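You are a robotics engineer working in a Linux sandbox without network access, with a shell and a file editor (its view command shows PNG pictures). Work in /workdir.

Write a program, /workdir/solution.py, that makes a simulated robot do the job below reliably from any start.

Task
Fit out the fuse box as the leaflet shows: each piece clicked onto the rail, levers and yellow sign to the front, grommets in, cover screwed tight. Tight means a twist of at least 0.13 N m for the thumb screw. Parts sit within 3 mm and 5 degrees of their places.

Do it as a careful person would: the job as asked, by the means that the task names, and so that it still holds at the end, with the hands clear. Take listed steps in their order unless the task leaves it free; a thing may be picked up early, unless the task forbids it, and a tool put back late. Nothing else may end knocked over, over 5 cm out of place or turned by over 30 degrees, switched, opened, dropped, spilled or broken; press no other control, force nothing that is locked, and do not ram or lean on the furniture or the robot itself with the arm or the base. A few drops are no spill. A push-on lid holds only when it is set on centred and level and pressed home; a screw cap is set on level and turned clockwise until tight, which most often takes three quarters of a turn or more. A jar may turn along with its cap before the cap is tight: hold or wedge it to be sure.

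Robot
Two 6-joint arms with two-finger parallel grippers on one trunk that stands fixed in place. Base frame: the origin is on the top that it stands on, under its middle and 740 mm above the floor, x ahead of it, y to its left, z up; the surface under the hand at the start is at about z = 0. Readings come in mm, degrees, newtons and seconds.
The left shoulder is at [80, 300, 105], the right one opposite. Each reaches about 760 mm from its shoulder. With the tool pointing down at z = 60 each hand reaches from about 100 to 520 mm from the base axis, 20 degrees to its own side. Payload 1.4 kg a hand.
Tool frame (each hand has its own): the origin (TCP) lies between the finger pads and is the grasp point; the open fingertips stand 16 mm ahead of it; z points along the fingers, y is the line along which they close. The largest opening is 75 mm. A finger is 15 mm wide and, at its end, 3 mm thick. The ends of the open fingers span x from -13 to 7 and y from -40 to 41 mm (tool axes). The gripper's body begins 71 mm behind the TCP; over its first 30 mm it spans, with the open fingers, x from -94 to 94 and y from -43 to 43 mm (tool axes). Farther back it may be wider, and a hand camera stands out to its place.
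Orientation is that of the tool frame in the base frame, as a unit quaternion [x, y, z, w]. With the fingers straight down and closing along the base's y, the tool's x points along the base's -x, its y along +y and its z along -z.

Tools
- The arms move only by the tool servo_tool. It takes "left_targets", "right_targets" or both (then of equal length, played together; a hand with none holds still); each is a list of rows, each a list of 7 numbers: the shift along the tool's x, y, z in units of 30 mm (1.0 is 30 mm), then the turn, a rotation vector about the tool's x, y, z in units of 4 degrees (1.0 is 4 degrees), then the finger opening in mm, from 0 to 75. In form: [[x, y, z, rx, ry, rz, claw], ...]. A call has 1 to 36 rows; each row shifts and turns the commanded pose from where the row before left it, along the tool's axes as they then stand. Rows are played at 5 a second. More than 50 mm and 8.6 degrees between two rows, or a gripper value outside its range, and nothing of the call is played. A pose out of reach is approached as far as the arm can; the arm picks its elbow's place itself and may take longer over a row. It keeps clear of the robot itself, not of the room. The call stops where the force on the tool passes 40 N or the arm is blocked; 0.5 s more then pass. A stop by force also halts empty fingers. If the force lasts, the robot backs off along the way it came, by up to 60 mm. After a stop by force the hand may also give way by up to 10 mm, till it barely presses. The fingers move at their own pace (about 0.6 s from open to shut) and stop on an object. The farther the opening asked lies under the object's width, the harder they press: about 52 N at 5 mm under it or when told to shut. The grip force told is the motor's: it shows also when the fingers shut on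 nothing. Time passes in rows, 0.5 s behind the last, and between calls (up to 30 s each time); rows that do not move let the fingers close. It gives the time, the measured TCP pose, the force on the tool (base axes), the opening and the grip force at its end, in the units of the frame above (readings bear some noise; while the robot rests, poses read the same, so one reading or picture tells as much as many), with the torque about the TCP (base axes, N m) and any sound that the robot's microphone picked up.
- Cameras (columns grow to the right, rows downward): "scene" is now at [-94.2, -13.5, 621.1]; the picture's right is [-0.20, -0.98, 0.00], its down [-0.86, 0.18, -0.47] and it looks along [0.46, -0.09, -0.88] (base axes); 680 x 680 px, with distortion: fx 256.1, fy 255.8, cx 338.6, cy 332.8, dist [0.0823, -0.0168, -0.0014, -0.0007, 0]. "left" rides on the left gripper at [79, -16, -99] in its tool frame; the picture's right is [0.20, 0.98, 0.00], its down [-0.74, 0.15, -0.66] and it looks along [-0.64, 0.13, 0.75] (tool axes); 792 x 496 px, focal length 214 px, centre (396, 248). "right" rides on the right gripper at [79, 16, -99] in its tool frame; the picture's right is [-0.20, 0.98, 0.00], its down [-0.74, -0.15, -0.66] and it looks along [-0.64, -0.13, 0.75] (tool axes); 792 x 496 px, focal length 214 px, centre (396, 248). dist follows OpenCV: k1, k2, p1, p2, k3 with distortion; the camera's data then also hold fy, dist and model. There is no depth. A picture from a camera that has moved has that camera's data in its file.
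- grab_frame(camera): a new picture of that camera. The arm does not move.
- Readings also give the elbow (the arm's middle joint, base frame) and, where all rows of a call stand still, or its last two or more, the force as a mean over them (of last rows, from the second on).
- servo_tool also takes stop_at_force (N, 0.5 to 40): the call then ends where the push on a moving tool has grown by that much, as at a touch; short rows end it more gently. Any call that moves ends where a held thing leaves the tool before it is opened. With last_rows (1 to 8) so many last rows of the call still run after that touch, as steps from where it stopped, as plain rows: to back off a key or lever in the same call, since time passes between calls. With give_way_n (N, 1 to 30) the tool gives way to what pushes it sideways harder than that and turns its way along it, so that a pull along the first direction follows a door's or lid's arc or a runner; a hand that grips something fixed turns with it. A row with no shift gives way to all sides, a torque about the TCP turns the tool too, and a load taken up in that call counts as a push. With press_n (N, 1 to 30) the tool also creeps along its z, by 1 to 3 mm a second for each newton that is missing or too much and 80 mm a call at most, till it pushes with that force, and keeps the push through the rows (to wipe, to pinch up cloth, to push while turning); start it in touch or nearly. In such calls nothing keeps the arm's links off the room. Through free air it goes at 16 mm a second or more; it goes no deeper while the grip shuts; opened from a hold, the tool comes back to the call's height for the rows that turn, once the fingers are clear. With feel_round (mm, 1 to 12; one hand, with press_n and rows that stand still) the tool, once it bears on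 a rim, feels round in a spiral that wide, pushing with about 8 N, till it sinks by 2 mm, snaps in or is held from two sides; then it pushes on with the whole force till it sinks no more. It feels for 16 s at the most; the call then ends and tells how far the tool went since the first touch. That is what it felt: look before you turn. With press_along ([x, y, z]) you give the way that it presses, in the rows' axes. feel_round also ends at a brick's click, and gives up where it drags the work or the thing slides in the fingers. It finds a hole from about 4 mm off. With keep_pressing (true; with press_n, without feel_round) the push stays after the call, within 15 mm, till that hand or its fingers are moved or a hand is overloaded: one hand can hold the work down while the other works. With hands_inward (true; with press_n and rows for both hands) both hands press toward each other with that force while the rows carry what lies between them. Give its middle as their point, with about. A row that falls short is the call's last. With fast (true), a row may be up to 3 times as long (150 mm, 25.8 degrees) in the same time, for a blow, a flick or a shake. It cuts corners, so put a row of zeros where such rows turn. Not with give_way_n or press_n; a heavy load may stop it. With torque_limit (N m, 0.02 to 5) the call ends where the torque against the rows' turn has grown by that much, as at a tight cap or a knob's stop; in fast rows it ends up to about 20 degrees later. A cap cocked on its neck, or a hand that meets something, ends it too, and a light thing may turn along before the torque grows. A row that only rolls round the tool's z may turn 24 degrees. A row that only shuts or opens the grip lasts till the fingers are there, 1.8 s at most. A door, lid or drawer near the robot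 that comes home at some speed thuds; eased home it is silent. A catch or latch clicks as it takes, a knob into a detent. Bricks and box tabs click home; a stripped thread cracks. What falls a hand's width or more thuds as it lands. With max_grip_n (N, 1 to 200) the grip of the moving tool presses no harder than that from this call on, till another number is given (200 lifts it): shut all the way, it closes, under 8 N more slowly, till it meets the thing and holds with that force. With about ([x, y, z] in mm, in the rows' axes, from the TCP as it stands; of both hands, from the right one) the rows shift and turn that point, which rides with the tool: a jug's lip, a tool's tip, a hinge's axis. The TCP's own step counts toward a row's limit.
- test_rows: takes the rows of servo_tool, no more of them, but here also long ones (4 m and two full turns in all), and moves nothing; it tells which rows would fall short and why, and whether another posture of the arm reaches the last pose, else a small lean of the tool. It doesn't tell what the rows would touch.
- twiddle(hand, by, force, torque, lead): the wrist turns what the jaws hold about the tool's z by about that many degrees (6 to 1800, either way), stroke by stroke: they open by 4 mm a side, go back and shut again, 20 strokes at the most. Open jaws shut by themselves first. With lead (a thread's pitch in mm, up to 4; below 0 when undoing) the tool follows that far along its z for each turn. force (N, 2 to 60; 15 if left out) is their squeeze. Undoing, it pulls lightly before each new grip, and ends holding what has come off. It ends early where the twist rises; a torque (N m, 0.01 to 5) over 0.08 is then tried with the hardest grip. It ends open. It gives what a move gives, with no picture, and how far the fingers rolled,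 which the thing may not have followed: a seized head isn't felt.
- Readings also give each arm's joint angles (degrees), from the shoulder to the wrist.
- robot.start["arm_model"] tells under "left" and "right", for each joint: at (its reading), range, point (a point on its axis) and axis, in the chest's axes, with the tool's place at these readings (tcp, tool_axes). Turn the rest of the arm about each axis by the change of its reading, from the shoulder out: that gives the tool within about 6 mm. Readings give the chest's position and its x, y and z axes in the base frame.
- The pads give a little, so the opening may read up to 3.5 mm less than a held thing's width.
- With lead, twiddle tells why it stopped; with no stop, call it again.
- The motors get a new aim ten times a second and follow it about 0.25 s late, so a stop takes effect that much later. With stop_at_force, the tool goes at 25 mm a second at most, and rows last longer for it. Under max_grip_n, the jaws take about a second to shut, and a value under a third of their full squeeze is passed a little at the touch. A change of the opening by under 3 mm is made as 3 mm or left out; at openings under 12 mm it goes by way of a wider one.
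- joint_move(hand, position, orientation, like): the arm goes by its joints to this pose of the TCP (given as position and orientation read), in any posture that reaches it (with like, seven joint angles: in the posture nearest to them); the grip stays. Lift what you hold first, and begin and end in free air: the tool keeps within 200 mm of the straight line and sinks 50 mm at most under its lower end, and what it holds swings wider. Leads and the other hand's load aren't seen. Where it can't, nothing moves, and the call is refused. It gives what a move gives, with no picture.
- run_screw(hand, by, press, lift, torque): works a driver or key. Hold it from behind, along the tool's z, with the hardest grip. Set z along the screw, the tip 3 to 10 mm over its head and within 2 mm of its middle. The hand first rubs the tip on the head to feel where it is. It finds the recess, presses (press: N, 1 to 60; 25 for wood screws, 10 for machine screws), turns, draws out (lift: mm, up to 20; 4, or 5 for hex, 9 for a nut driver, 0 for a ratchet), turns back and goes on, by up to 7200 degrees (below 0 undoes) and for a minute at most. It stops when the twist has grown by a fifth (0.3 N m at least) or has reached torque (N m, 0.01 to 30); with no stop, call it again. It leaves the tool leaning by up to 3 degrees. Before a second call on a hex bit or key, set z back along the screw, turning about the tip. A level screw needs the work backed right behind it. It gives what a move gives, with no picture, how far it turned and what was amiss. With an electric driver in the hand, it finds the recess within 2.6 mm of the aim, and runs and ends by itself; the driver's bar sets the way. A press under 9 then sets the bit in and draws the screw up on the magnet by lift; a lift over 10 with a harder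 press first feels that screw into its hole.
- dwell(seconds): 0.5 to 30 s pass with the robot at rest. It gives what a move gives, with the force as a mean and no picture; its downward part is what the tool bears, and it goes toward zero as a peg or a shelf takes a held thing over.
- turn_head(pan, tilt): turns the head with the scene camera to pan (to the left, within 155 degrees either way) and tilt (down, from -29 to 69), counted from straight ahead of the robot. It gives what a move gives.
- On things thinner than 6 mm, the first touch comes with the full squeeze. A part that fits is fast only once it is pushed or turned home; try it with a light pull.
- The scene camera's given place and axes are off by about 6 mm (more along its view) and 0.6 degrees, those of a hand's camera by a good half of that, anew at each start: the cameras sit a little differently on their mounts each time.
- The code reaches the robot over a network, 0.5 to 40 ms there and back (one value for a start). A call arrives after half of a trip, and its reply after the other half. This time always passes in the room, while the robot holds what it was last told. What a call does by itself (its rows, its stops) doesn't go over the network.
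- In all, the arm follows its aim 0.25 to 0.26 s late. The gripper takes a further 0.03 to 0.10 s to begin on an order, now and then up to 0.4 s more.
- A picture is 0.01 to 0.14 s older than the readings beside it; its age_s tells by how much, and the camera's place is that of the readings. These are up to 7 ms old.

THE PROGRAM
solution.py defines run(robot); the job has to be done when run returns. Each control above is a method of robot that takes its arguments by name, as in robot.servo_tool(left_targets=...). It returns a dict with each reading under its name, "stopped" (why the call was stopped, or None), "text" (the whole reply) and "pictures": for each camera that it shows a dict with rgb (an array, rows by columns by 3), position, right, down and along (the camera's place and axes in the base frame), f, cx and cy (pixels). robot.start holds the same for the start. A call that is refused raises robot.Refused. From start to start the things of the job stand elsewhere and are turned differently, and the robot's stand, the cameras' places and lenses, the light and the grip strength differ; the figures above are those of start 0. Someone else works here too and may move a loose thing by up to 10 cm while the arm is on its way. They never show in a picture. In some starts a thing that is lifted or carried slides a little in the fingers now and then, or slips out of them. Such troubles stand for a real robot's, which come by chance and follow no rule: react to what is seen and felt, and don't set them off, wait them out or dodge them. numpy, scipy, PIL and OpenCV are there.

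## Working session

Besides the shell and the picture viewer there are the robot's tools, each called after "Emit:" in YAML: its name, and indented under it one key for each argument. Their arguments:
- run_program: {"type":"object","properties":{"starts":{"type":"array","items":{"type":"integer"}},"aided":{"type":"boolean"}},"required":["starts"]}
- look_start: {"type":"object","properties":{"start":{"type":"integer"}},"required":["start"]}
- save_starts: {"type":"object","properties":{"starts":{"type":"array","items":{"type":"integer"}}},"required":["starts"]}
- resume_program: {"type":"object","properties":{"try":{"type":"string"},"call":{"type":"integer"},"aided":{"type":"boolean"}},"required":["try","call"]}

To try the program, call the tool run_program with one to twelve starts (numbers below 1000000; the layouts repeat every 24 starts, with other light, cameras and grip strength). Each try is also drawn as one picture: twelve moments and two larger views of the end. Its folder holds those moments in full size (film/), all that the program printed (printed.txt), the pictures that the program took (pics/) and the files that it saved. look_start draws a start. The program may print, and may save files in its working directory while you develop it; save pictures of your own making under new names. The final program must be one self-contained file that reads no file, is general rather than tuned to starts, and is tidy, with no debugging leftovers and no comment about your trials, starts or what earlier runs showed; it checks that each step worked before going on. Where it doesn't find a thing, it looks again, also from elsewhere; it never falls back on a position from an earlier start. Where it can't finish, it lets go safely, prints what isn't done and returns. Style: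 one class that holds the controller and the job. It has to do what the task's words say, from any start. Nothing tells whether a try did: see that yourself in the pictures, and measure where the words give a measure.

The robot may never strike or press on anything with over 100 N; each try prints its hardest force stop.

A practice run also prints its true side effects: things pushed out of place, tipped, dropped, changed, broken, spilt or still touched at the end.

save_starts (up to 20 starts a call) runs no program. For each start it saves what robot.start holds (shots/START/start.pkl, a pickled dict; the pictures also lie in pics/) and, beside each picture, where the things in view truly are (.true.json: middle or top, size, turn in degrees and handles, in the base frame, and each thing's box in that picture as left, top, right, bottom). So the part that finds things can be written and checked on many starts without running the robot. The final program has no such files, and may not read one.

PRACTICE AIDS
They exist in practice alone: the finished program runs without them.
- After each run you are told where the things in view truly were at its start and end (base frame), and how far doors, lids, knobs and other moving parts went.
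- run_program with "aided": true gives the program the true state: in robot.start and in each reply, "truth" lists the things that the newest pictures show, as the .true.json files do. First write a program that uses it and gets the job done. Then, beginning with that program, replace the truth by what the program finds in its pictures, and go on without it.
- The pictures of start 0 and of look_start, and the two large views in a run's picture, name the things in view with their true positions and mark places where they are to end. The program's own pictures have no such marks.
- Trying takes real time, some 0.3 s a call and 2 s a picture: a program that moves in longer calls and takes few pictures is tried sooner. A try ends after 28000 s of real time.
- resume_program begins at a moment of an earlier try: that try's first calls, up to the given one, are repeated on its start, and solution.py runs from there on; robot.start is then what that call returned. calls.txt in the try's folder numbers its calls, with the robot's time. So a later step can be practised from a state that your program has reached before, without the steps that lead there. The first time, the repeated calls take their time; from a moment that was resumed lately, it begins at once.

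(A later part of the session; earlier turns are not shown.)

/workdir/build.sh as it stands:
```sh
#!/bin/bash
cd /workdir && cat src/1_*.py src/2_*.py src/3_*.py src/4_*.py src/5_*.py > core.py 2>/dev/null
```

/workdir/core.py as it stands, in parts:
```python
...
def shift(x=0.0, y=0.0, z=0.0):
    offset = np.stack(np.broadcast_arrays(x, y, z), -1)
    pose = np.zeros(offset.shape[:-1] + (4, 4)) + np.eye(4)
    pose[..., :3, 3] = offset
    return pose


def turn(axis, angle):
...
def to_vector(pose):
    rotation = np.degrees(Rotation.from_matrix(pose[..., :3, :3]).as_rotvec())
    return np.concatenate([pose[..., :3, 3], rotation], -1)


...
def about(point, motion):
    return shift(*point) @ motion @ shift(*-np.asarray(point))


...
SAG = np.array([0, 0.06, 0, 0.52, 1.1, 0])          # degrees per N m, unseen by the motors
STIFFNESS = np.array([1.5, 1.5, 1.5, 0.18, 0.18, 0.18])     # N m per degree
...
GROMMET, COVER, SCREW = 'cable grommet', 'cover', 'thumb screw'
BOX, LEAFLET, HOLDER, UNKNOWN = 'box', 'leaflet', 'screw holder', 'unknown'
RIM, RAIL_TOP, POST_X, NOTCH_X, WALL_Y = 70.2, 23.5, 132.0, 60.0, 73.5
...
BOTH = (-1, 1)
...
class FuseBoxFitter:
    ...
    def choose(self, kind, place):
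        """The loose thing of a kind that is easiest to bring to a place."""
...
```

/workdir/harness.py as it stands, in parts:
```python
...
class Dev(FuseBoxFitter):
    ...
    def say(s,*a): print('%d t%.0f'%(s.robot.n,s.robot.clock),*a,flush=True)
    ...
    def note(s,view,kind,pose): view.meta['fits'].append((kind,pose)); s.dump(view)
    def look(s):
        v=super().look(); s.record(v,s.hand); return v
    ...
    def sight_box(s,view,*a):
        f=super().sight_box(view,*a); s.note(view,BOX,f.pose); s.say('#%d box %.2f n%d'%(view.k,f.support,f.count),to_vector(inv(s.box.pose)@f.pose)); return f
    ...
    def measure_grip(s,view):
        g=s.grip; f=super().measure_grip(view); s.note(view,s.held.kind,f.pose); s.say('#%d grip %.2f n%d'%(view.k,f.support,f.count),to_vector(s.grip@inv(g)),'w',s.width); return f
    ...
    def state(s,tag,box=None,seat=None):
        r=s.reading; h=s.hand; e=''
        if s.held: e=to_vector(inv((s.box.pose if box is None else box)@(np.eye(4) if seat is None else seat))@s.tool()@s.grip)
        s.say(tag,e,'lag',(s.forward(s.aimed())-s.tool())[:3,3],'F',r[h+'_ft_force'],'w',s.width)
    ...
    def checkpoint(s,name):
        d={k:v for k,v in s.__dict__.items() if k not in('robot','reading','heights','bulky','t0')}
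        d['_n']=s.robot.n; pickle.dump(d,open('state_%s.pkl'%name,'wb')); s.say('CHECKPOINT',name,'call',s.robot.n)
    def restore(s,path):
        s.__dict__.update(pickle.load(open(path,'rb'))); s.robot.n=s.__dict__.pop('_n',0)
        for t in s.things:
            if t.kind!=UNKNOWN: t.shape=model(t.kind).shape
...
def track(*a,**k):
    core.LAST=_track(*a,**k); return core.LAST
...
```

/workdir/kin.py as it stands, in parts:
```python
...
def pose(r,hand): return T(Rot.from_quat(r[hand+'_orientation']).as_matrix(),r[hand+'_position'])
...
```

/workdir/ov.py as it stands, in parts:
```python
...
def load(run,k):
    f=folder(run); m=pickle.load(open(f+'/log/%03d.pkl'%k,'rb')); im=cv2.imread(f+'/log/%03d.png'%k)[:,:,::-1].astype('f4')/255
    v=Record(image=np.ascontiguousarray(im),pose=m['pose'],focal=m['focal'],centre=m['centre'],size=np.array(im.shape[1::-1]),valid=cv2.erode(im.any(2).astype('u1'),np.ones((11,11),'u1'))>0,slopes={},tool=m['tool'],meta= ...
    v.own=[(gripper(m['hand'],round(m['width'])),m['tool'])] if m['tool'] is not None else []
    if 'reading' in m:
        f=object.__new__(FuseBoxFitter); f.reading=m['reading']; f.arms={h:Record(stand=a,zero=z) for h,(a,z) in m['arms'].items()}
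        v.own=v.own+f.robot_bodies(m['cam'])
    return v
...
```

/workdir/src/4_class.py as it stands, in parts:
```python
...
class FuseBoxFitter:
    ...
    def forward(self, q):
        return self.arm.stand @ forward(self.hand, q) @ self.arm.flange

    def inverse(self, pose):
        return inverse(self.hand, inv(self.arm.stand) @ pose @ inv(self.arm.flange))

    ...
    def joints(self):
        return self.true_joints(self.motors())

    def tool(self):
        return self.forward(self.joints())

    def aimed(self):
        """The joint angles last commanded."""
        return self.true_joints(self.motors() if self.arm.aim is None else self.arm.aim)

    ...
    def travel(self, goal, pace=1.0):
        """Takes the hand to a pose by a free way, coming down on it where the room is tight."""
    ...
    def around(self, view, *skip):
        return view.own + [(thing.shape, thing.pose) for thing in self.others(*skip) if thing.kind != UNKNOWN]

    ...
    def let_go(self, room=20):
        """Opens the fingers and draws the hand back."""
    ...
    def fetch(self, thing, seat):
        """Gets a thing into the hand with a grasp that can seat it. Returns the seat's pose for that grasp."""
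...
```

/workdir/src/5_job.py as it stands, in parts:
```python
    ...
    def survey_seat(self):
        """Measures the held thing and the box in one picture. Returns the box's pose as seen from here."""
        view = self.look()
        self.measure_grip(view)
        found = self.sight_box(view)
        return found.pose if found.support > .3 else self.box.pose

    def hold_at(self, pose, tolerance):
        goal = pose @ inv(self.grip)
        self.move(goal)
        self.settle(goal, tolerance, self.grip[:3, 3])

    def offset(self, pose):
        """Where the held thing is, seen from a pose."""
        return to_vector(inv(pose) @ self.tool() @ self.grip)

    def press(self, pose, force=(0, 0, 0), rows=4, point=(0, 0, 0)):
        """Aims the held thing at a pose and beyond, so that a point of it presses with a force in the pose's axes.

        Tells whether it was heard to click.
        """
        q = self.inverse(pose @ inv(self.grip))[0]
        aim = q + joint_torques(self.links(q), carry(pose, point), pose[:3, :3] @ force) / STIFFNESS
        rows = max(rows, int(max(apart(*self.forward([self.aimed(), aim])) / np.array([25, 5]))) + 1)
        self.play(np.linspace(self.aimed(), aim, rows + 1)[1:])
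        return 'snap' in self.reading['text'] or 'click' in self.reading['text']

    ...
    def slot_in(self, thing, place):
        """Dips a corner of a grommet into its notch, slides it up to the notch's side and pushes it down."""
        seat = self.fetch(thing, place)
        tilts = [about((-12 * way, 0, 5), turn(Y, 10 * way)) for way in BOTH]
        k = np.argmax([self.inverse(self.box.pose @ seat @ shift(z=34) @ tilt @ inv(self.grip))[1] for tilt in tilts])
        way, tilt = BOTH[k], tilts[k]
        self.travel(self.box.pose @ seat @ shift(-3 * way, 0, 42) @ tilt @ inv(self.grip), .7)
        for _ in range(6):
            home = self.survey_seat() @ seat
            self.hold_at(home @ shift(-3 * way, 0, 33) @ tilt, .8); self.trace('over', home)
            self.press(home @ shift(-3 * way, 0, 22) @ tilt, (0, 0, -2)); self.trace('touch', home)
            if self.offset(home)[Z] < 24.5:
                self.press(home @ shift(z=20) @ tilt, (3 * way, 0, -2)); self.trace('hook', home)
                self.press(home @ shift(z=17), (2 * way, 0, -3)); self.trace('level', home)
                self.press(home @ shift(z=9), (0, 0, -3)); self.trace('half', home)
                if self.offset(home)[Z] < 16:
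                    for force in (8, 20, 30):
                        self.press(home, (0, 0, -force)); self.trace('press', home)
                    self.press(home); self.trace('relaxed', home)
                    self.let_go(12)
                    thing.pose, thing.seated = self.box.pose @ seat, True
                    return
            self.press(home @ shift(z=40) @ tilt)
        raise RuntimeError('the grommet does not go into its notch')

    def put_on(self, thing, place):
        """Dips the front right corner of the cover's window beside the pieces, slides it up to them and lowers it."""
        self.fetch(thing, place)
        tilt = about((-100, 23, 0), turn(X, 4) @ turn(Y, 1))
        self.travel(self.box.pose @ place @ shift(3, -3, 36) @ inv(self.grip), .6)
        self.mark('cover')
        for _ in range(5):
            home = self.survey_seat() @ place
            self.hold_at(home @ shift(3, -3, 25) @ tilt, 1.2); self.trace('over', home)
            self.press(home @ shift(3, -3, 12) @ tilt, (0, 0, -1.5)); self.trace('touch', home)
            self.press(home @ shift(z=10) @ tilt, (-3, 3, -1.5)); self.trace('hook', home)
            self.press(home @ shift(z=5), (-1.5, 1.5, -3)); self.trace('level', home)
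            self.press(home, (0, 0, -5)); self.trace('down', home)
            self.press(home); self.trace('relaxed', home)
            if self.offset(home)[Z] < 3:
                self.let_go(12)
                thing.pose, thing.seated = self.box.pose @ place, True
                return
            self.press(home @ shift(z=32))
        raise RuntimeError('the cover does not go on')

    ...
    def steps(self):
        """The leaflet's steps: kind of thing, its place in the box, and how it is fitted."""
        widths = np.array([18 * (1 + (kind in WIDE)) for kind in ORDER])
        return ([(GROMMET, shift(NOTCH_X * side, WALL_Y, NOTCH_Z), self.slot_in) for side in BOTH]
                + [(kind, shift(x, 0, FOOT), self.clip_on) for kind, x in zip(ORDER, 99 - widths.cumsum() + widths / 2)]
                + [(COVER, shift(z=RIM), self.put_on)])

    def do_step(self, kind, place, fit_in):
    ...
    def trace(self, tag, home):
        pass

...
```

Emit:
run_program:
  starts: [1,13]
  aided: true

```text
start 1: the program ran to its end; ended at 1052 s after 599 calls; force stops 0; side effects: none; picture: runs/024_start1/film.png
truly, at the start (base frame, mm): cable grommet middle [290.0, -65.0, 13.0], turned -117.0 degrees; cable grommet middle [394.0, -54.0, 13.0], turned -104.0 degrees; fuse box cover middle [273.0, 69.0, 10.0], turned 3.0 degrees; isolator middle [338.0, 661.0, 18.0], turned -94.0 degrees; trip switch middle [462.0, 697.0, 18.0], turned 58.0 degrees; cooker trip middle [223.0, 728.0, 9.0], turned 6.0 degrees; ring trip middle [422.0, 546.0, 9.0], turned -6.0 degrees; heater trip middle [95.0, 520.0, 9.0], turned -138.0 degrees; shed trip middle [74.0, 659.0, 9.0], turned -124.0 degrees; lighting trip middle [163.0, 855.0,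 9.0], turned -72.0 degrees; lighting trip middle [303.0, 766.0, 9.0], turned -164.0 degrees; blanking piece middle [268.0, 558.0, 31.0], turned 71.0 degrees; thumb screw middle [220.0, -63.0, 19.0], turned -90.0 degrees; thumb screw middle [220.0, -117.0, 19.0], turned -90.0 degrees; leaflet middle [579.0, 400.0, 133.0], turned -90.0 degrees
truly, at the end (base frame, mm): fuse box cover middle [286.0, 351.0, 80.0], turned -90.0 degrees; isolator middle [285.0, 269.0, 55.0], turned -90.0 degrees; trip switch middle [285.0, 305.0, 55.0], turned -90.0 degrees; cooker trip middle [285.0, 332.0, 55.0], turned -90.0 degrees; ring trip middle [285.0, 350.0, 55.0], turned -90.0 degrees; heater trip middle [285.0, 368.0, 55.0], turned -90.0 degrees; shed trip middle [285.0, 386.0, 55.0], turned -90.0 degrees; lighting trip middle [285.0, 422.0, 55.0], turned -90.0 degrees; lighting trip middle [285.0, 404.0, 55.0], turned -90.0 degrees; blanking piece middle [285.0, 440.0, 51.0], turned 90.0 degrees; thumb screw middle [220.0, -63.0, 19.0], turned -90.0 degrees; thumb screw middle [220.0, -117.0, 19.0], turned -90.0 degrees
1. ] F [-3.3, 2.5, 1.4] w 44.4
550 t979 level [-0.4  0.6  1.1  0.8  0.4 -0.5] lag [10.3 -4.  -3.6] F [-3.9, 2.0, 5.1] w 44.4
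   [552] heard: snap
552 t982 pressed [ 0.1 -2.2 -1.1 -0.3  0.3 -0.3] lag [-24.3 -14.4 -30.4] F [0.3, 2.5, 21.8] w 44.4
553 t983 relaxed [-1.3 -0.8  0.6  0.   0.6 -0.3] lag [ 0.8 -0.7 -0.6] F [2.1, 4.0, 3.0] w 44.4
555 t987 CHECKPOINT s9 call 555
555 t987 === STEP 10 blanking piece
555 t987 plan blanking piece left cost 3.8 lean 12 w 45 final 0.0s
557 t989 #95 see blanking piece True 0.87 moved [-0.2 -0.4  0.1 -0.1  0.6  0.1] facing 0.0 TRUE [268.0, 558.0, 31.0] y71 t0 err [-1.6  9.6  0.1]
566 t1001 #96 grip 0.62 n83 [-0.2  0.3 -1.3 -0.  -1.   0. ] w 44.0
566 t1001 #96 box 1.00 n131 [ 0.2  0.5  0.1 -0.   0.1 -0.1]
567 t1002 beside [-3.5 -4.1 19.6  3.1  0.4 -0.1] lag [ 0.7  0.9 -0.7] F [1.5, 0.0, -0.2] w 44.0
568 t1004 against [-0.9 -3.5 19.2  3.4  0.3 -0.1] lag [-2.2 -9.4 -1.3] F [-0.1, 3.6, 0.5] w 44.0
569 t1005 touch [-0.8 -3.6  3.8  3.6  0.5  0.1] lag [ -3.7 -10.2  -4.7] F [-1.9, 1.5, 0.4] w 44.0
570 t1006 hook [-1.3  1.4  2.   4.1  0.6 -0.2] lag [16.8 -5.   0.7] F [-3.9, 1.6, 1.4] w 44.0
571 t1008 level [-1.2  1.1  1.4  0.3  0.5 -0.1] lag [ 8.8 -4.7 -4.1] F [-3.2, 0.7, 2.2] w 44.0
   [573] heard: snap
573 t1011 pressed [-1.5 -1.8 -1.1 -0.2  0.6  0.1] lag [-23.5 -15.8 -31.4] F [0.2, -0.3, 21.1] w 44.0
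574 t1012 relaxed [-2.3 -0.4  0.3  0.1  0.9 -0. ] lag [ 0.5 -1.3 -0.3] F [-1.7, -2.0, -1.5] w 44.0
576 t1015 CHECKPOINT s10 call 576
576 t1015 === STEP 11 cover
576 t1015 plan cover left cost 4.5 lean 0 w 12 final 0.1s
578 t1019 #97 see cover True 0.87 moved [-0.5 -1.   0.8 -0.2 -0.1 -0.2] facing 23.8 TRUE [273.0, 69.0, 10.0] y3 t0 err [4.4 7.  0.8]
584 t1032 CHECKPOINT cover call 584
585 t1032 #98 grip 0.73 n265 [-0.6 -0.3 -1.1  0.  -0.2 -0.1] w 12.4
585 t1032 #98 box 0.95 n42 [ 0.2 -0.3  0.3  0.  -0.1 -0. ]
591 t1037 over [ 4.5 -2.9 21.7  3.7  1.   0.1] lag [2.3 2.5 2.9] F [0.5, 1.0, -2.8] w 12.4
592 t1038 touch [ 4.1 -1.6  8.5  4.   1.3  0.1] lag [-0.3  0.2 -1.8] F [1.8, 0.6, 1.3] w 12.4
593 t1040 hook [-0.3  0.9  7.6  4.3  1.4 -0.1] lag [21.8 10.4  5.2] F [-4.5, -1.2, -1.0] w 12.6
594 t1041 level [0.  0.5 0.4 0.3 0.1 0.2] lag [12.5  3.8  3.1] F [-5.6, -0.5, -4.0] w 12.6
595 t1042 down [ 1.9  0.5 -0.   0.3 -0.1 -0.1] lag [ 2.4 -1.3 -7.1] F [0.3, -0.3, 4.1] w 12.6
596 t1044 relaxed [ 1.1  0.   0.1  0.3  0.1 -0.1] lag [ 0.   1.3 -0.4] F [-0.5, -0.4, -1.3] w 12.6
598 t1047 CHECKPOINT s11 call 598
real 994.2074429988861 159.964093276

start 13: the program ran to its end; ended at 446 s after 217 calls; force stops 0; side effects: none; picture: runs/024_start13/film.png
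truly, at the start (base frame, mm): cable grommet middle [301.0, -96.0, 13.0], turned 1.0 degrees; cable grommet middle [356.0, -81.0, 13.0], turned 98.0 degrees; fuse box cover middle [315.0, 91.0, 10.0], turned 2.0 degrees; isolator middle [409.0, 600.0, 18.0], turned -147.0 degrees; trip switch middle [410.0, 839.0, 18.0], turned 174.0 degrees; cooker trip middle [102.0, 747.0, 9.0], turned -50.0 degrees; ring trip middle [305.0, 635.0, 9.0], turned 150.0 degrees; heater trip middle [294.0, 745.0, 9.0], turned -94.0 degrees; shed trip middle [24.0, 549.0, 9.0], turned -20.0 degrees; lighting trip middle [156.0, 576.0, 9.0], turned 175.0 degrees; lighting trip middle [434.0, 468.0, 9.0], turned -174.0 degrees; blanking piece middle [206.0, 874.0, 9.0], turned 21.0 degrees; thumb screw middle [220.0, -63.0, 19.0], turned -90.0 degrees; thumb screw middle [190.0, -102.0, 10.0], turned 58.0 degrees; leaflet middle [579.0, 400.0, 133.0], turned -90.0 degrees
truly, at the end (base frame, mm): cable grommet middle [401.0, 268.0, 13.0], turned 81.0 degrees; cable grommet middle [358.0, 410.0, 56.0], turned -89.0 degrees; fuse box cover middle [315.0, 91.0, 10.0], turned 2.0 degrees; isolator middle [409.0, 600.0, 18.0], turned -147.0 degrees; cooker trip middle [102.0, 747.0, 9.0], turned -50.0 degrees; shed trip middle [24.0, 549.0, 9.0], turned -20.0 degrees; lighting trip middle [156.0, 576.0, 9.0], turned 175.0 degrees; lighting trip middle [434.0, 468.0, 9.0], turned -174.0 degrees; blanking piece middle [206.0, 874.0, 9.0], turned 21.0 degrees; thumb screw middle [220.0, -63.0, 19.0], turned -90.0 degrees; thumb screw middle [190.0, -102.0, 10.0], turned 58.0 degrees; leaflet middle [579.0, 400.0, 133.0], turned -90.0 degrees
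.7 -0.1 -0.2 -0.2] facing 20.2 TRUE [434.0, 468.0, 9.0] y-174 t90 err [-1.6  4.8 -0. ]
203 t398 #48 id [407.3 270.4] 124 -> cable grommet | cabl 0.77/175/0.66/1.0 thum 0.46/19/0.31/0.0
203 t398 plan cable grommet left cost inf lean -45 w 13.5 [424.  344.4   0. ] ypr[91.2  0.   0. ] 0.9s
cable grommet: no grasp for the cable grommet
206 t406 #49 see leaflet True 0.80 moved [1.9 0.7 1.3 0.7 0.4 0.1] facing 0.0 TRUE [579.0, 400.0, 133.0] y-90 t0 err [0.8 1.1 0.3]
206 t406 #49 id [400.5 274.1] 183 -> None | cabl 0.75/168/0.51/1.0
208 t412 #50 see leaflet True 0.89 moved [-1.  -1.2 -1.6 -0.6  0.5  0.2] facing 0.0 TRUE [579.0, 400.0, 133.0] y-90 t0 err [ 1.   1.  -1.4]
208 t412 #50 id [401.  276.2] 222 -> cable grommet | cabl 0.71/149/0.67/1.0 thum 1.00/14/0.46/0.0
208 t412 plan cable grommet left cost inf lean -45 w 13.5 [431.2 209.9   0. ] ypr[-94.8   0.    0. ] 0.8s
cable grommet: no grasp for the cable grommet
211 t421 #51 see leaflet True 0.64 moved [-0.4  1.4  0.7  0.4 -0.5  0.1] facing 0.0 TRUE [579.0, 400.0, 133.0] y-90 t0 err [ 1.5  2.5 -0.6]
211 t421 #51 see green lighting trip True 0.88 moved [-0.7 -1.2 -0.5 -0.   0.1  0.1] facing 25.5 TRUE [434.0, 468.0, 9.0] y-174 t90 err [-1.   3.7 -0.7]
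211 t421 #51 id [403.9 269.4] 159 -> None | cabl 0.76/144/0.54/1.0
213 t428 #52 see leaflet True 0.48 moved [ 0.5  3.5  0.3  0.4  0.  -0.3] facing 0.0 TRUE [579.0, 400.0, 133.0] y-90 t0 err [ 4.   1.9 -0.4]
213 t428 #52 id [396.1 268.3] 231 -> None | cabl 0.62/111/0.26/1.0
213 t428 #52 id [478.8 295.3] 60 -> None | blan 0.61/41/0.49/0.6
213 t428 #52 id [478.5 221.5] 38 -> None | cabl 0.57/53/0.18/0.0
213 t428 #52 id [505.4 162.1] 18 -> None | cabl 0.45/77/-0.49/0.6
215 t441 #53 see leaflet True 0.77 moved [ 0.2 -3.8 -0.4 -0.6  0.2  0.2] facing 0.0 TRUE [579.0, 400.0, 133.0] y-90 t0 err [ 1.7  1.2 -0.8]
215 t441 #53 id [400.5 276.2] 166 -> None | cabl 0.80/170/0.54/1.0
217 t446 #54 see leaflet True 0.71 moved [-1.4 -0.2  0.7  0.4 -0.2  0.1] facing 0.0 TRUE [579.0, 400.0, 133.0] y-90 t0 err [ 0.4  3.  -0.1]
217 t446 #54 id [404.2 277.2] 200 -> cable grommet | cabl 0.75/169/0.64/1.0
Traceback (most recent call last):
  File "solution.py", line 9, in run
    s.say('=== STEP',k,step[0]); s.do_step(*step); s.checkpoint('s%d'%k)
                                 ~~~~~~~~~^^^^^^^
  File "/workdir/core.py", line 1669, in do_step
    raise RuntimeError('the %s could not be fitted' % kind)
RuntimeError: the cable grommet could not be fitted
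real 472.1979205608368 135.80640824
```

```bash
cd /workdir && grep -v "see leaflet\| box 0\." runs/024_start13/printed.txt | cut -c1-190 | sed -n 1,135p
```

```text
41 t71 #18 id [227.   40.7] 492 -> cover | cabl 0.44/83/0.34/0.4 cove 0.93/440/0.91/1.0
41 t71 #18 id [216.2 -34.1] 67 -> None | cabl 0.51/22/0.23/1.0
41 t71 #18 id [-18.5 298.4] 17 -> None | red  0.52/5/-0.73/0.9 cabl 0.81/22/0.93/1.0 scre 0.72/5/0.32/0.4
43 t81 #19 id [294.6 727.3] 324 -> blue heater trip | blue 0.93/252/0.90/1.0
43 t81 #19 id [113.7 735.6] 297 -> orange cooker trip | oran 0.83/250/0.84/1.0
43 t81 #19 id [143.2 610.7] 256 -> blanking piece | yell 0.59/24/0.84/1.0 blan 0.86/38/0.93/1.0 thum 0.41/17/0.39/0.7
43 t81 #19 id [389.3 836.9] 163 -> yellow trip switch | yell 0.96/290/0.89/1.0 thum 0.48/33/0.21/0.3
43 t81 #19 id [210.9 847.9] 85 -> blanking piece | blan 0.89/192/0.86/1.0 thum 0.55/29/0.49/0.4
43 t81 #19 id [142.7 745.5] 14 -> None | thum 0.61/7/0.00/0.0 scre 0.50/12/-0.05/0.0
45 t96 #20 see blue heater trip True 0.94 moved [-0.5 -1.1 -0.3 -0.1  0.1  0.3] facing 12.1 TRUE [294.0, 745.0, 9.0] y-94 t90 err [-4.2  3.3 -1.4]
45 t96 #20 see orange cooker trip True 0.83 moved [-1.2 -1.  -0.5  0.1  0.1  0.2] facing 5.7 TRUE [102.0, 747.0, 9.0] y-50 t90 err [-4.2  3.  -0.2]
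45 t96 #20 id [ 39.4 550.5] 361 -> blanking piece | blan 0.90/182/0.78/0.9 thum 0.47/43/0.40/0.4
45 t96 #20 id [284.2 650.1] 207 -> purple ring trip | purp 0.93/131/0.89/1.0
45 t96 #20 id [192.  586.2] 22 -> None | gree 0.81/96/0.89/0.0 scre 0.57/15/0.35/1.0
45 t96 #20 id [ 57.2 558.5] 18 -> None | thum 0.40/17/0.68/0.5
47 t106 #21 id [ 35.9 538.9] 475 -> black shed trip | blac 0.92/242/0.89/1.0
47 t106 #21 id [137.4 559.7] 197 -> green lighting trip | gree 0.95/250/0.94/1.0
47 t106 #21 id [399.9 592.5] 176 -> red isolator | red  0.93/283/0.88/1.0 blan 0.51/77/-0.09/0.2 oran 0.51/148/0.62/0.6 cabl 0.54/106/0.36/0.6 thum 0.57/29/0.38/0.3
49 t120 #22 id [218.5 -63.5] 316 -> None | 
49 t120 #22 id [353.2 -86.4] 221 -> cable grommet | cabl 0.72/181/0.84/0.9
49 t120 #22 id [297.8 -99.1] 198 -> cable grommet | cabl 0.80/173/0.87/1.0
49 t120 #22 id [ 203.6 -105.5] 69 -> None | thum 0.48/32/0.19/0.6
49 t120 #22 id [ 230.3 -121.7] 23 -> None | 
51 t136 #23 see cable grommet True 0.68 moved [ 3.4 -2.8  0.  -0.1  0.1  0.4] facing 0.0 TRUE [356.0, -81.0, 13.0] y98 t0 err [ 1.4  1.8 -0.3]
51 t136 #23 see cable grommet True 0.91 moved [ 3.1  3.2  0.9  0.3 -0.1  0.2] facing 0.0 TRUE [301.0, -96.0, 13.0] y1 t0 err [1.  1.1 0.1]
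51 t136 #23 id [217.2 -72.5] 225 -> None | thum 0.48/32/0.51/0.4
51 t136 #23 id [ 212.1 -114.5] 88 -> thumb screw | thum 0.64/44/0.52/0.4
51 t136 #23 id [ 229.3 -119.7] 68 -> None | 
53 t145 #24 see cable grommet True 0.66 moved [-0.1  0.7  0.2 -0.1 -0.  -0. ] facing 0.0 TRUE [356.0, -81.0, 13.0] y98 t0 err [ 0.7  1.6 -0.2]
53 t145 #24 see cable grommet True 0.78 moved [-1.   0.4 -0.4 -0.  -0.   0.3] facing 0.0 TRUE [301.0, -96.0, 13.0] y1 t0 err [-0.   1.5 -0.2]
53 t145 #24 see thumb screw True 0.68 moved [ 0.1  2.  -0.6 -2.5 -0.  -0. ] facing 0.0 TRUE [190.0, -102.0, 10.0] y58 t91 err [-2.1  1.4 -0.8]
53 t145 #24 id [ 221.  -114.1] 298 -> None | thum 0.80/39/0.02/0.0
53 t145 #24 id [217.2 -57.3] 153 -> None | thum 0.42/22/0.45/0.1
58 t164 #26 see red isolator True 0.93 moved [ 1.2  0.6 -2.3 -0.  -0.1  0.1] facing 16.3 TRUE [409.0, 600.0, 18.0] y-147 t90 err [-0.2  2.7 -0.1]
58 t164 #26 id [413.6 471. ] 267 -> green lighting trip | gree 0.84/250/0.88/1.0 thum 0.44/28/0.43/0.2
60 t175 #27 see orange cooker trip True 0.86 moved [ 1.1 -0.3  0.4  0.1 -0.1  0.1] facing 9.5 TRUE [102.0, 747.0, 9.0] y-50 t90 err [-3.7  2.9  0.9]
60 t175 #27 see green lighting trip True 0.98 moved [ 0.2  0.2  1.8  0.4 -0.1  0.3] facing 6.9 TRUE [156.0, 576.0, 9.0] y175 t90 err [-4.   3.2  0.1]
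63 t186 #28 see cable grommet True 0.83 moved [-2.3  4.2 -0.9 -0.1  0.1 -0.7] facing 0.0 TRUE [356.0, -81.0, 13.0] y98 t0 err [-3.1 -1.3 -1.1]
63 t186 #28 see thumb screw True 0.51 moved [-0.3  1.4 -2.1  1.9  0.1 -0. ] facing 0.0 TRUE [190.0, -102.0, 10.0] y58 t91 err [-3.9  0.  -0.5]
63 t186 #28 id [219.2 -61.7] 261 -> screw holder | thum 0.40/29/0.60/0.3 scre 0.42/90/0.53/0.9 scre 0.43/107/0.63/1.0
63 t186   stand 0.85/44/0.84
63 t186 #28 id [244.7 -91. ] 30 -> None | 
68 t208 #30 see blanking piece True 0.98 moved [ 2.2  0.5  0.9  0.1  0.1 -0.1] facing 0.0 TRUE [206.0, 874.0, 9.0] y21 t90 err [-4.9  1.2 -1.7]
  map box [282.2 353.1  35.1]
  map leaflet  err [ 1.3  1.7 -0.2] [-90.5  -0.1  -0.2] | y-90 t0 f0.0
  map cover    err [-2.7  1.8  1.2] [ 1.9 -0.2 -0.1] | y2 t0 f5.9
  map blue hea err [-4.2  3.3 -1.4] [-94.4  90. ] | y-94 t90 f12.1
  map orange c err [-3.7  2.9  0.9] [-50.1  90. ] | y-50 t90 f9.5
  map yellow t err [-4.5  2.5 -2.1] [173.2  90. ] | y174 t90 f6.0
  map blanking err [-4.9  1.2 -1.7] [ 21.4 -90. ] | y21 t90 f0.0
  map purple r err [-4.8  2.1 -1.1] [148.8  90. ] | y150 t90 f3.9
  map black sh err [-2.8  4.   0.9] [-20.9  90. ] | y-20 t90 f4.3
  map green li err [-4.   3.2  0.1] [174.  90.] | y175 t90 f6.9
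  map red isol err [-0.2  2.7 -0.1] [-148.7   90. ] | y-147 t90 f16.3
  map cable gr err [-3.1 -1.3 -1.1] [97.6  0.  -0.1] | y98 t0 f0.0
  map cable gr err [-0.   1.5 -0.2] [ 1.5 -0.  -0. ] | y1 t0 f0.0
  map thumb sc err [-3.9  0.  -0.5] [ 57.8 -90. ] | y58 t91 f0.0
  map green li err [-0.6  2.  -0. ] [-174.4   90. ] | y-174 t90 f3.3
  map screw holder [218.6 -86.8   6.7]
  map thumb sc err [-3.2  0.6 -0.3] [91.3 -0.1 -0. ] | y-90 t0 f0.0
  map unknown [ 220. -110.   18.]
  map unknown [220. -80.  18.]
  map unknown [220. -50.  18.]
  map unknown [ 250. -110.   18.]
  map unknown [250. -80.  18.]
  map unknown [250. -50.  18.]
  missing set() bench 0.0 [ 695 1090   95  395] 1
71 t220 CHECKPOINT stock call 71
71 t220 === STEP 0 cable grommet
71 t220 plan cable grommet left cost 3.4 lean -22 w 13.5 final 0.1s
71 t220 plan cable grommet left cost 3.5 lean -22 w 13.5 final 0.0s
71 t220 plan cable grommet left cost 3.4 lean -22 w 13.5 final 0.0s
73 t224 #32 see cable grommet True 0.73 moved [ 0.4  3.3 -0.4  0.   0.1  0.2] facing 0.0 TRUE [356.0, -81.0, 13.0] y98 t0 err [ 0.2 -1.2 -0.2]
83 t240 #33 grip 0.65 n80 [-0.4  0.5 -0.2  0.1  0.8  0. ] w 12.9
85 t243 over [ 4.1 -0.4 30.7 -0.2 -9.7 -0.2] lag [-0.4 -0.2 -0.8] F [1.2, 0.3, 0.2] w 12.9
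86 t244 touch [ 3.9  0.4 21.2  0.1 -9.7  0. ] lag [-1.9 -0.9 -5. ] F [0.1, -0.1, 4.3] w 12.9
87 t246 hook [ 0.  -0.5 20.4 -0.2 -9.4 -0.1] lag [ -4.2 -12.7 -10.4] F [0.2, 0.9, 6.2] w 12.9
88 t247 level [ 0.2 -0.  21.5 -0.4 -1.  -0.1] lag [ -4.9 -11.1 -11.4] F [-2.3, 0.5, 6.8] w 12.9
89 t248 half [ 2.1  0.3 21.7 -0.5 -0.9 -0.2] lag [ -3.2  -4.2 -18.2] F [-0.9, -1.6, 10.5] w 12.9
91 t250 #34 grip 0.63 n77 [-0.7  0.2  0.6  0.  -0.7 -0. ] w 12.9
97 t255 over [  4.4   1.5  30.    0.5 -10.    0.3] lag [ 1.1 -0.4  1.7] F [-4.0, -0.6, -2.2] w 12.9
98 t256 touch [ 4.   1.4 20.1  0.  -9.8  0.1] lag [-0.8 -1.  -3.8] F [2.0, -1.2, 4.5] w 12.9
99 t258 hook [-0.1  0.3 18.9 -0.  -9.4  0.1] lag [ -3.5 -12.6  -8.8] F [0.8, 2.1, 3.5] w 12.9
100 t259 level [-0.7  1.3 12.6  0.1  0.1  0.3] lag [ -3.8 -10.7  -2.4] F [-3.7, 0.3, -0.6] w 12.9
101 t260 half [1.1 1.3 5.2 0.4 0.1 0.2] lag [-2.5 -3.5 -1.7] F [-0.4, -0.4, -0.4] w 12.9
102 t262 press [-0.3  1.2 -2.8  0.5  0.4  0.3] lag [ -9.2  -6.4 -11.5] F [1.2, -0.3, 6.8] w 12.9
103 t263 press [-0.9  1.8 -4.   0.6  0.8  0.2] lag [-25.1 -16.2 -29.8] F [1.1, 1.2, 16.7] w 12.9
104 t264 press [-2.4  5.3 -8.2  1.3  1.3  0.4] lag [-36.7 -23.7 -40. ] F [-0.3, 0.1, 24.0] w 12.9
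105 t266 relaxed [ 0.2  0.6 -1.7  0.1  0.1  0.2] lag [ 0.5 -0.3  1.7] F [1.6, 0.4, 0.4] w 12.9
107 t269 CHECKPOINT s0 call 107
107 t269 === STEP 1 cable grommet
107 t269 plan cable grommet left cost 3.7 lean -10 w 13.5 final 0.1s
109 t273 #35 see cable grommet True 0.94 moved [-0.8 -1.1 -0.5 -0.1  0.1 -0.6] facing 0.0 TRUE [301.0, -96.0, 13.0] y1 t0 err [-0.8  0.3 -0.3]
118 t285 #36 grip 0.47 n57 [-1.8  0.3 -0.4  0.   0.2  0.1] w 13.1
122 t289 over [-3.7  0.2 31.2 -0.3 10.2 -0.1] lag [ 0.3 -0.8  2. ] F [-0.4, 0.6, -1.8] w 13.1
123 t290 touch [-4.3  1.  21.3  0.1 10.   0.1] lag [-2.8  0.1 -4.4] F [-0.5, -0.9, 3.7] w 13.1
124 t292 hook [-1.4  0.9 20.9  0.2  9.7 -0. ] lag [ -1.3 -12.6  -8.5] F [-1.1, 1.4, 4.1] w 13.1
125 t293 level [-1.9  1.2 22.2  0.6  0.8  0.3] lag [ -3.3 -10.3 -10.3] F [-1.7, 1.0, 7.9] w 13.1
126 t294 half [-2.7  1.4 21.8  0.9  0.8  0.3] lag [ -3.9  -2.6 -17.6] F [1.0, -1.3, 13.3] w 13.1
128 t296 #37 grip 0.46 n55 [-0.7  0.2  0.7  0.  -0.4  0.1] w 13.1
133 t300 over [-4.   0.6 30.5 -0.3 10.   0.2] lag [-0.4 -0.9  1.7] F [-0.6, 0.2, 0.3] w 13.1
134 t302 touch [-4.8 -0.5 23.6  0.1  9.9  0.1] lag [-1.3 -0.4 -6.7] F [2.2, -1.1, 5.5] w 13.1
135 t303 hook [-0.8  0.  22.7  0.3  9.7  0.3] lag [ -0.4 -12.  -10.3] F [1.7, 2.7, 5.2] w 13.1
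136 t304 level [-1.3 -0.1 24.2  0.6  1.3  0.3] lag [ -2.1  -9.5 -12.4] F [-0.8, -0.4, 9.2] w 13.1
137 t306 half [-2.6  0.  23.9  1.2  1.1  0.5] lag [ -2.5  -2.4 -19.7] F [-1.1, -1.5, 14.1] w 13.1
139 t307 #38 grip 0.51 n60 [-0.6  0.1  0.7  0.   0.   0.1] w 13.1
143 t311 over [-4.1  0.1 30.7  0.   9.8  0.2] lag [ 1.1 -0.   2. ] F [-0.8, 0.8, -0.3] w 13.1
144 t312 touch [-4.1 -0.5 22.7 -0.1  9.9  0.1] lag [-1.4  0.3 -5.8] F [0.8, -1.7, 5.8] w 13.1
145 t313 hook [-0.1 -0.4 21.8  0.3  9.7  0.3] lag [  0.  -11.3  -9.5] F [-0.8, 3.5, 3.9] w 13.1
146 t315 level [-1.3  0.1 23.6  0.5  0.8  0.3] lag [ -2.3  -9.6 -11.8] F [1.2, -0.2, 8.8] w 13.1
147 t316 half [-1.6  0.1 23.1  1.3  1.   0.2] lag [ -2.6  -1.4 -18.9] F [-2.5, 0.5, 11.0] w 13.1
149 t318 #39 grip 0.49 n58 [-0.3  0.1  0.3  0.  -0.2  0. ] w 13.1
153 t321 over [-4.4  0.2 31.   0.   9.9  0.1] lag [0.7 0.9 2.2] F [-0.1, 0.8, -1.6] w 13.1
154 t323 touch [-3.5  0.3 22.7  0.3  9.7 -0.1] lag [-2.   0.8 -5.7] F [1.6, -1.3, 6.3] w 13.1
155 t324 hook [ 0.3  0.3 21.7  0.4  9.3  0.2] lag [ -0.6 -11.1  -9.4] F [3.3, 2.9, 7.2] w 13.1
156 t325 level [-0.2  0.3 23.4  0.5  0.7  0.2] lag [ -2.5  -8.6 -11.5] F [0.2, 0.5, 8.0] w 13.1
157 t327 half [-2.   0.3 22.9  1.   0.7  0.3] lag [ -2.8  -2.  -18.6] F [-0.5, -1.9, 13.8] w 13.1
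159 t328 #40 grip 0.51 n61 [-0.3  0.1  0.5  0.   0.4  0. ] w 13.1
165 t333 over [-4.2 -0.8 28.3 -0.3  9.8  0. ] lag [-1.   1.5  2.2] F [2.7, -0.9, 1.0] w 13.1
166 t334 touch [-3.8 -1.2 21.7 -0.3  9.8  0.2] lag [-0.8  0.5 -4.8] F [-0.4, 0.1, 4.3] w 13.1
167 t336 hook [-0.2 -1.1 21.2 -0.1  9.4  0.2] lag [  0.6 -11.5  -8.8] F [0.0, 2.1, 6.0] w 13.1
168 t337 level [ 0.  -0.9 22.7  0.3  0.6  0.4] lag [ -1.4  -8.3 -10.8] F [0.3, -0.3, 8.6] w 13.1
169 t339 half [-1.4 -1.  22.4  0.7  0.8  0.4] lag [ -1.7  -1.2 -18.1] F [-0.5, 0.5, 13.0] w 13.1
171 t340 #41 grip 0.48 n57 [-0.4  0.   0.7  0.   0.6  0. ] w 13.1
175 t344 over [-3.9  0.2 31.  -0.2 10.  -0. ] lag [-0.5  0.1  1.6] F [-1.8, 1.3, -0.6] w 13.1
176 t345 touch [-4.7  0.5 21.5  0.1  9.9  0.3] lag [-2.3 -0.2 -4.6] F [-1.8, 0.4, 3.0] w 13.1
177 t346 hook [ 0.4  0.5 20.6  0.4  9.4  0.3] lag [ -1.  -10.9  -8.1] F [1.2, 3.0, 5.9] w 13.1
178 t348 level [-0.3  0.6 22.4  0.5  0.6  0.2] lag [ -2.9  -8.6 -10.4] F [-0.1, 0.4, 7.9] w 13.1
179 t349 half [-1.7  0.8 22.1  1.1  0.7  0.5] lag [ -3.3  -1.5 -17.8] F [1.2, -1.1, 11.0] w 13.1
cable grommet: the grommet does not go into its notch
183 t359 #42 grip 0.68 n81 [ 0.1 -0.  -0.7  0.1 -0.1 -0. ] w 13.1
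190 t367 #43 see cable grommet True 0.65 moved [-2.6 -0.2  2.2  0.8  0.2  0.1] facing 0.0 TRUE [401.0, 268.0, 13.0] y81 t0 err [-2.2  2.4 -0.5]
190 t367 plan cable grommet left cost inf lean -45 w 13.5 [424.3 248.3   0. ] ypr[-89.6   0.    0. ] 0.8s
cable grommet: no grasp for the cable grommet
193 t372 #44 id [399.8 275. ] 178 -> None | cabl 0.74/165/0.55/1.0 thum 0.54/14/0.46/0.0
```

```bash
cd /workdir
python - <<'E'
p='src/5_job.py'; s=open(p).read()
s=s.replace('''        """Where the held thing is, seen from a pose."""
        return to_vector(inv(pose) @ self.tool() @ self.grip)''','''        """Where the held thing is, seen from a pose, with the arm's bending under load taken off."""
        q = self.joints()
        return to_vector(inv(pose) @ self.forward(q - SAG * STIFFNESS * (self.aimed() - q)) @ self.grip)''')
s=s.replace("pose[:3, :3] @ force) / STIFFNESS","pose[:3, :3] @ force) * (1 / STIFFNESS + SAG)")
old=s[s.index("        tilts = [about((-12 * way"):s.index("    def put_on")]
new='''        tilts = [turn(Y, 13 * way) for way in BOTH]
        k = np.argmax([self.inverse(self.box.pose @ seat @ shift(z=34) @ tilt @ inv(self.grip))[1] for tilt in tilts])
        way, tilt = BOTH[k], tilts[k]
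        self.travel(self.box.pose @ seat @ shift(-4 * way, 0, 42) @ tilt @ inv(self.grip), .7)
        for attempt in range(5):
            home = self.survey_seat() @ seat
            aside = way * (5 + attempt)
            self.hold_at(home @ shift(-4 * way, 0, 35) @ tilt, .8); self.trace('over', home)
            self.press(home @ shift(-4 * way, 0, 23) @ tilt); self.trace('dip', home)
            if self.offset(home)[Z] < 26:
                self.press(home @ shift(z=23.5) @ tilt, (aside, 0, 0)); self.trace('hook', home)
                self.press(home @ shift(z=22) @ turn(Y, 3 * way), (aside, 0, -2)); self.trace('level', home)
                self.press(home @ shift(z=14), (aside / 2, 0, -3)); self.trace('half', home)
                if self.offset(home)[Z] < 20:
                    for force in (5, 15, 28):
                        self.press(home, (0, 0, -force)); self.trace('press', home)
                    self.press(home); self.trace('relaxed', home)
                    self.let_go(12)
                    thing.pose, thing.seated = self.box.pose @ seat, True
                    return
            self.press(home @ shift(-4 * way, 0, 42) @ tilt)
        raise RuntimeError('the grommet does not go into its notch')

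'''
s=s.replace(old,new)
open(p,'w').write(s)
p='harness.py'; s=open(p).read()
s=s.replace("e=to_vector(inv((s.box.pose if box is None else box)@(np.eye(4) if seat is None else seat))@s.tool()@s.grip)","e=s.offset((s.box.pose if box is None else box)@(np.eye(4) if seat is None else seat))")
open(p,'w').write(s)
E
./build.sh
cat > solution.py <<'E'
import sys
sys.path.insert(0,'/workdir')
from harness import *
def run(robot):
    s=Dev(robot); s.restore('/workdir/runs/024_start13/state_s0.pkl')
    try:
        s.do_step(*s.steps()[1])
    except Exception: traceback.print_exc(file=sys.stdout)
E
```

```text
(no output)
```

Emit:
resume_program:
  try: "024_start13"
  call: 107
  aided: true

```text
start 13: the program ran to its end; ended at 304 s after 25 calls; force stops 0; side effects: none; picture: runs/025_start13/film.png
truly, at the start (base frame, mm): cable grommet middle [301.0, -96.0, 13.0], turned 1.0 degrees; cable grommet middle [356.0, -81.0, 13.0], turned 98.0 degrees; fuse box cover middle [315.0, 91.0, 10.0], turned 2.0 degrees; isolator middle [409.0, 600.0, 18.0], turned -147.0 degrees; trip switch middle [410.0, 839.0, 18.0], turned 174.0 degrees; cooker trip middle [102.0, 747.0, 9.0], turned -50.0 degrees; ring trip middle [305.0, 635.0, 9.0], turned 150.0 degrees; heater trip middle [294.0, 745.0, 9.0], turned -94.0 degrees; shed trip middle [24.0, 549.0, 9.0], turned -20.0 degrees; lighting trip middle [156.0, 576.0, 9.0], turned 175.0 degrees; lighting trip middle [434.0, 468.0, 9.0], turned -174.0 degrees; blanking piece middle [206.0, 874.0, 9.0], turned 21.0 degrees; thumb screw middle [220.0, -63.0, 19.0], turned -90.0 degrees; thumb screw middle [190.0, -102.0, 10.0], turned 58.0 degrees; leaflet middle [579.0, 400.0, 133.0],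 turned -90.0 degrees
truly, at the end (base frame, mm): cable grommet middle [358.0, 290.0, 56.0], turned -90.0 degrees; cable grommet middle [358.0, 410.0, 56.0], turned -89.0 degrees; fuse box cover middle [315.0, 91.0, 10.0], turned 2.0 degrees; trip switch middle [410.0, 839.0, 18.0], turned 174.0 degrees; cooker trip middle [102.0, 747.0, 9.0], turned -50.0 degrees; ring trip middle [305.0, 635.0, 9.0], turned 150.0 degrees; heater trip middle [294.0, 745.0, 9.0], turned -94.0 degrees; shed trip middle [24.0, 549.0, 9.0], turned -20.0 degrees; lighting trip middle [156.0, 576.0, 9.0], turned 175.0 degrees; lighting trip middle [434.0, 468.0, 9.0], turned -174.0 degrees; blanking piece middle [206.0, 874.0, 9.0], turned 21.0 degrees; thumb screw middle [220.0, -63.0, 19.0], turned -90.0 degrees; thumb screw middle [190.0, -102.0, 10.0], turned 58.0 degrees; leaflet middle [579.0, 400.0, 133.0], turned -90.0 degrees
107 t269 plan cable grommet left cost 3.7 lean -10 w 13.5 final 0.1s
109 t273 #35 see cable grommet True 0.93 moved [ 1.2 -0.2 -0.4 -0.1  0.1 -0.4] facing 0.0 TRUE [301.0, -96.0, 13.0] y1 t0 err [ 1.2  1.3 -0.2]
117 t285 #36 grip 0.42 n52 [ 0.4  0.3 -1.6  0.   0.2  0. ] w 13.1
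117 t285 #36 box 0.69 n242 [ 0.6  0.9 -0.1 -0.   0.1 -0.1]
122 t290 over [-4.3  0.8 35.1  0.3 13.3  0. ] lag [ 0.2 -1.4  3.6] F [-0.8, 0.0, -1.0] w 13.1
123 t291 dip [-4.9  1.2 24.6  0.1 13.2  0. ] lag [-1.3 -0.7 -1.6] F [-0.2, -0.1, 0.5] w 13.1
124 t292 hook [ 0.7  1.4 22.1  0.1 12.1  0.1] lag [  1.3 -21.   -3.4] F [-2.1, 6.3, -0.3] w 13.1
125 t294 level [ 1.1  1.4 19.6  0.1  3.   0.2] lag [ -1.6 -20.   -1.9] F [0.8, 3.2, 2.5] w 13.1
126 t295 half [ 2.1  1.  12.6  0.1  0.  -0.3] lag [-3.2 -8.8 -3.6] F [0.7, 2.3, 3.2] w 13.1
127 t296 press [ 1.7  0.9 -0.9 -0.4 -0.5 -0.2] lag [-6.5  0.7 -7.1] F [2.9, 0.0, 7.2] w 13.1
128 t298 press [ 1.8  0.7 -1.  -0.1 -0.5 -0.2] lag [-17.2  -0.2 -21.6] F [-0.4, -1.2, 13.5] w 12.9
129 t299 press [ 1.  -1.5 -3.5 -0.6 -0.3 -0.1] lag [-31.   -2.1 -36.8] F [-0.6, -1.3, 22.5] w 12.9
130 t300 relaxed [ 1.9  0.9 -0.6 -0.1 -0.3 -0.1] lag [-0.9  1.6  0.5] F [-0.4, -0.8, -1.0] w 12.9
```

```bash
cd /workdir && cat > solution.py <<'E'
import sys
sys.path.insert(0,'/workdir')
from harness import *
def run(robot):
    s=Dev(robot); s.restore('/workdir/runs/024_start1/state_s11.pkl')
    s.things=[t for t in s.things if t.kind!=UNKNOWN]
    def tr(tag):
        v=s.look(); T=[t for t in s.robot.truth if t['name'] in('thumb screw','fuse box cover') and t['centre'][2]>40]
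        s.say(tag,[(t['centre'],t['yaw'],t['tilt']) for t in T],'T',s.reading['left_wrist_torque']); return v
    try:
        place=shift(POST_X,0,RIM-7)
        thing=s.choose(SCREW,place); seat=s.fetch(thing,place)
        s.say('seat',to_vector(seat))
        s.travel(s.box.pose@seat@shift(z=24)@inv(s.grip),.7)
        s.checkpoint('over')
        v=s.look(); s.measure_grip(v); b=s.sight_box(v)
        cover=[t for t in s.things if t.kind==COVER][0]
        f=track(v,cover.shape,cover.pose,s.around(v,cover),(2,2,1,.3,.3,.5),cover.pose); s.note(v,COVER,f.pose)
        s.say('cover',f.support,f.count,to_vector(inv(cover.pose)@f.pose))
        home=f.pose@shift(z=-RIM)@seat
        tilt=about((-2.4,0,0),turn(Y,-10)); tilt=shift(2.4-.9,0,0)@tilt
        s.hold_at(home@shift(z=14)@tilt,.6); s.state('over',home); tr('over')
        s.press(home@shift(z=9)@tilt,(0,0,-1.5)); s.state('touch',home); tr('touch')
        s.press(home@shift(z=7),(0,0,-2)); s.state('level',home); tr('level')
        s.press(home@shift(z=5),(0,0,-5)); s.state('press',home); tr('press')
        s.checkpoint('in')
        for a in (20,40,60,80):
            s.press(home@shift(z=5)@turn(Z,-a),(0,0,-5)); s.state('turn',home); tr('turn')
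        s.checkpoint('turned')
    except Exception: traceback.print_exc(file=sys.stdout)
E
```

```text
(no output)
```

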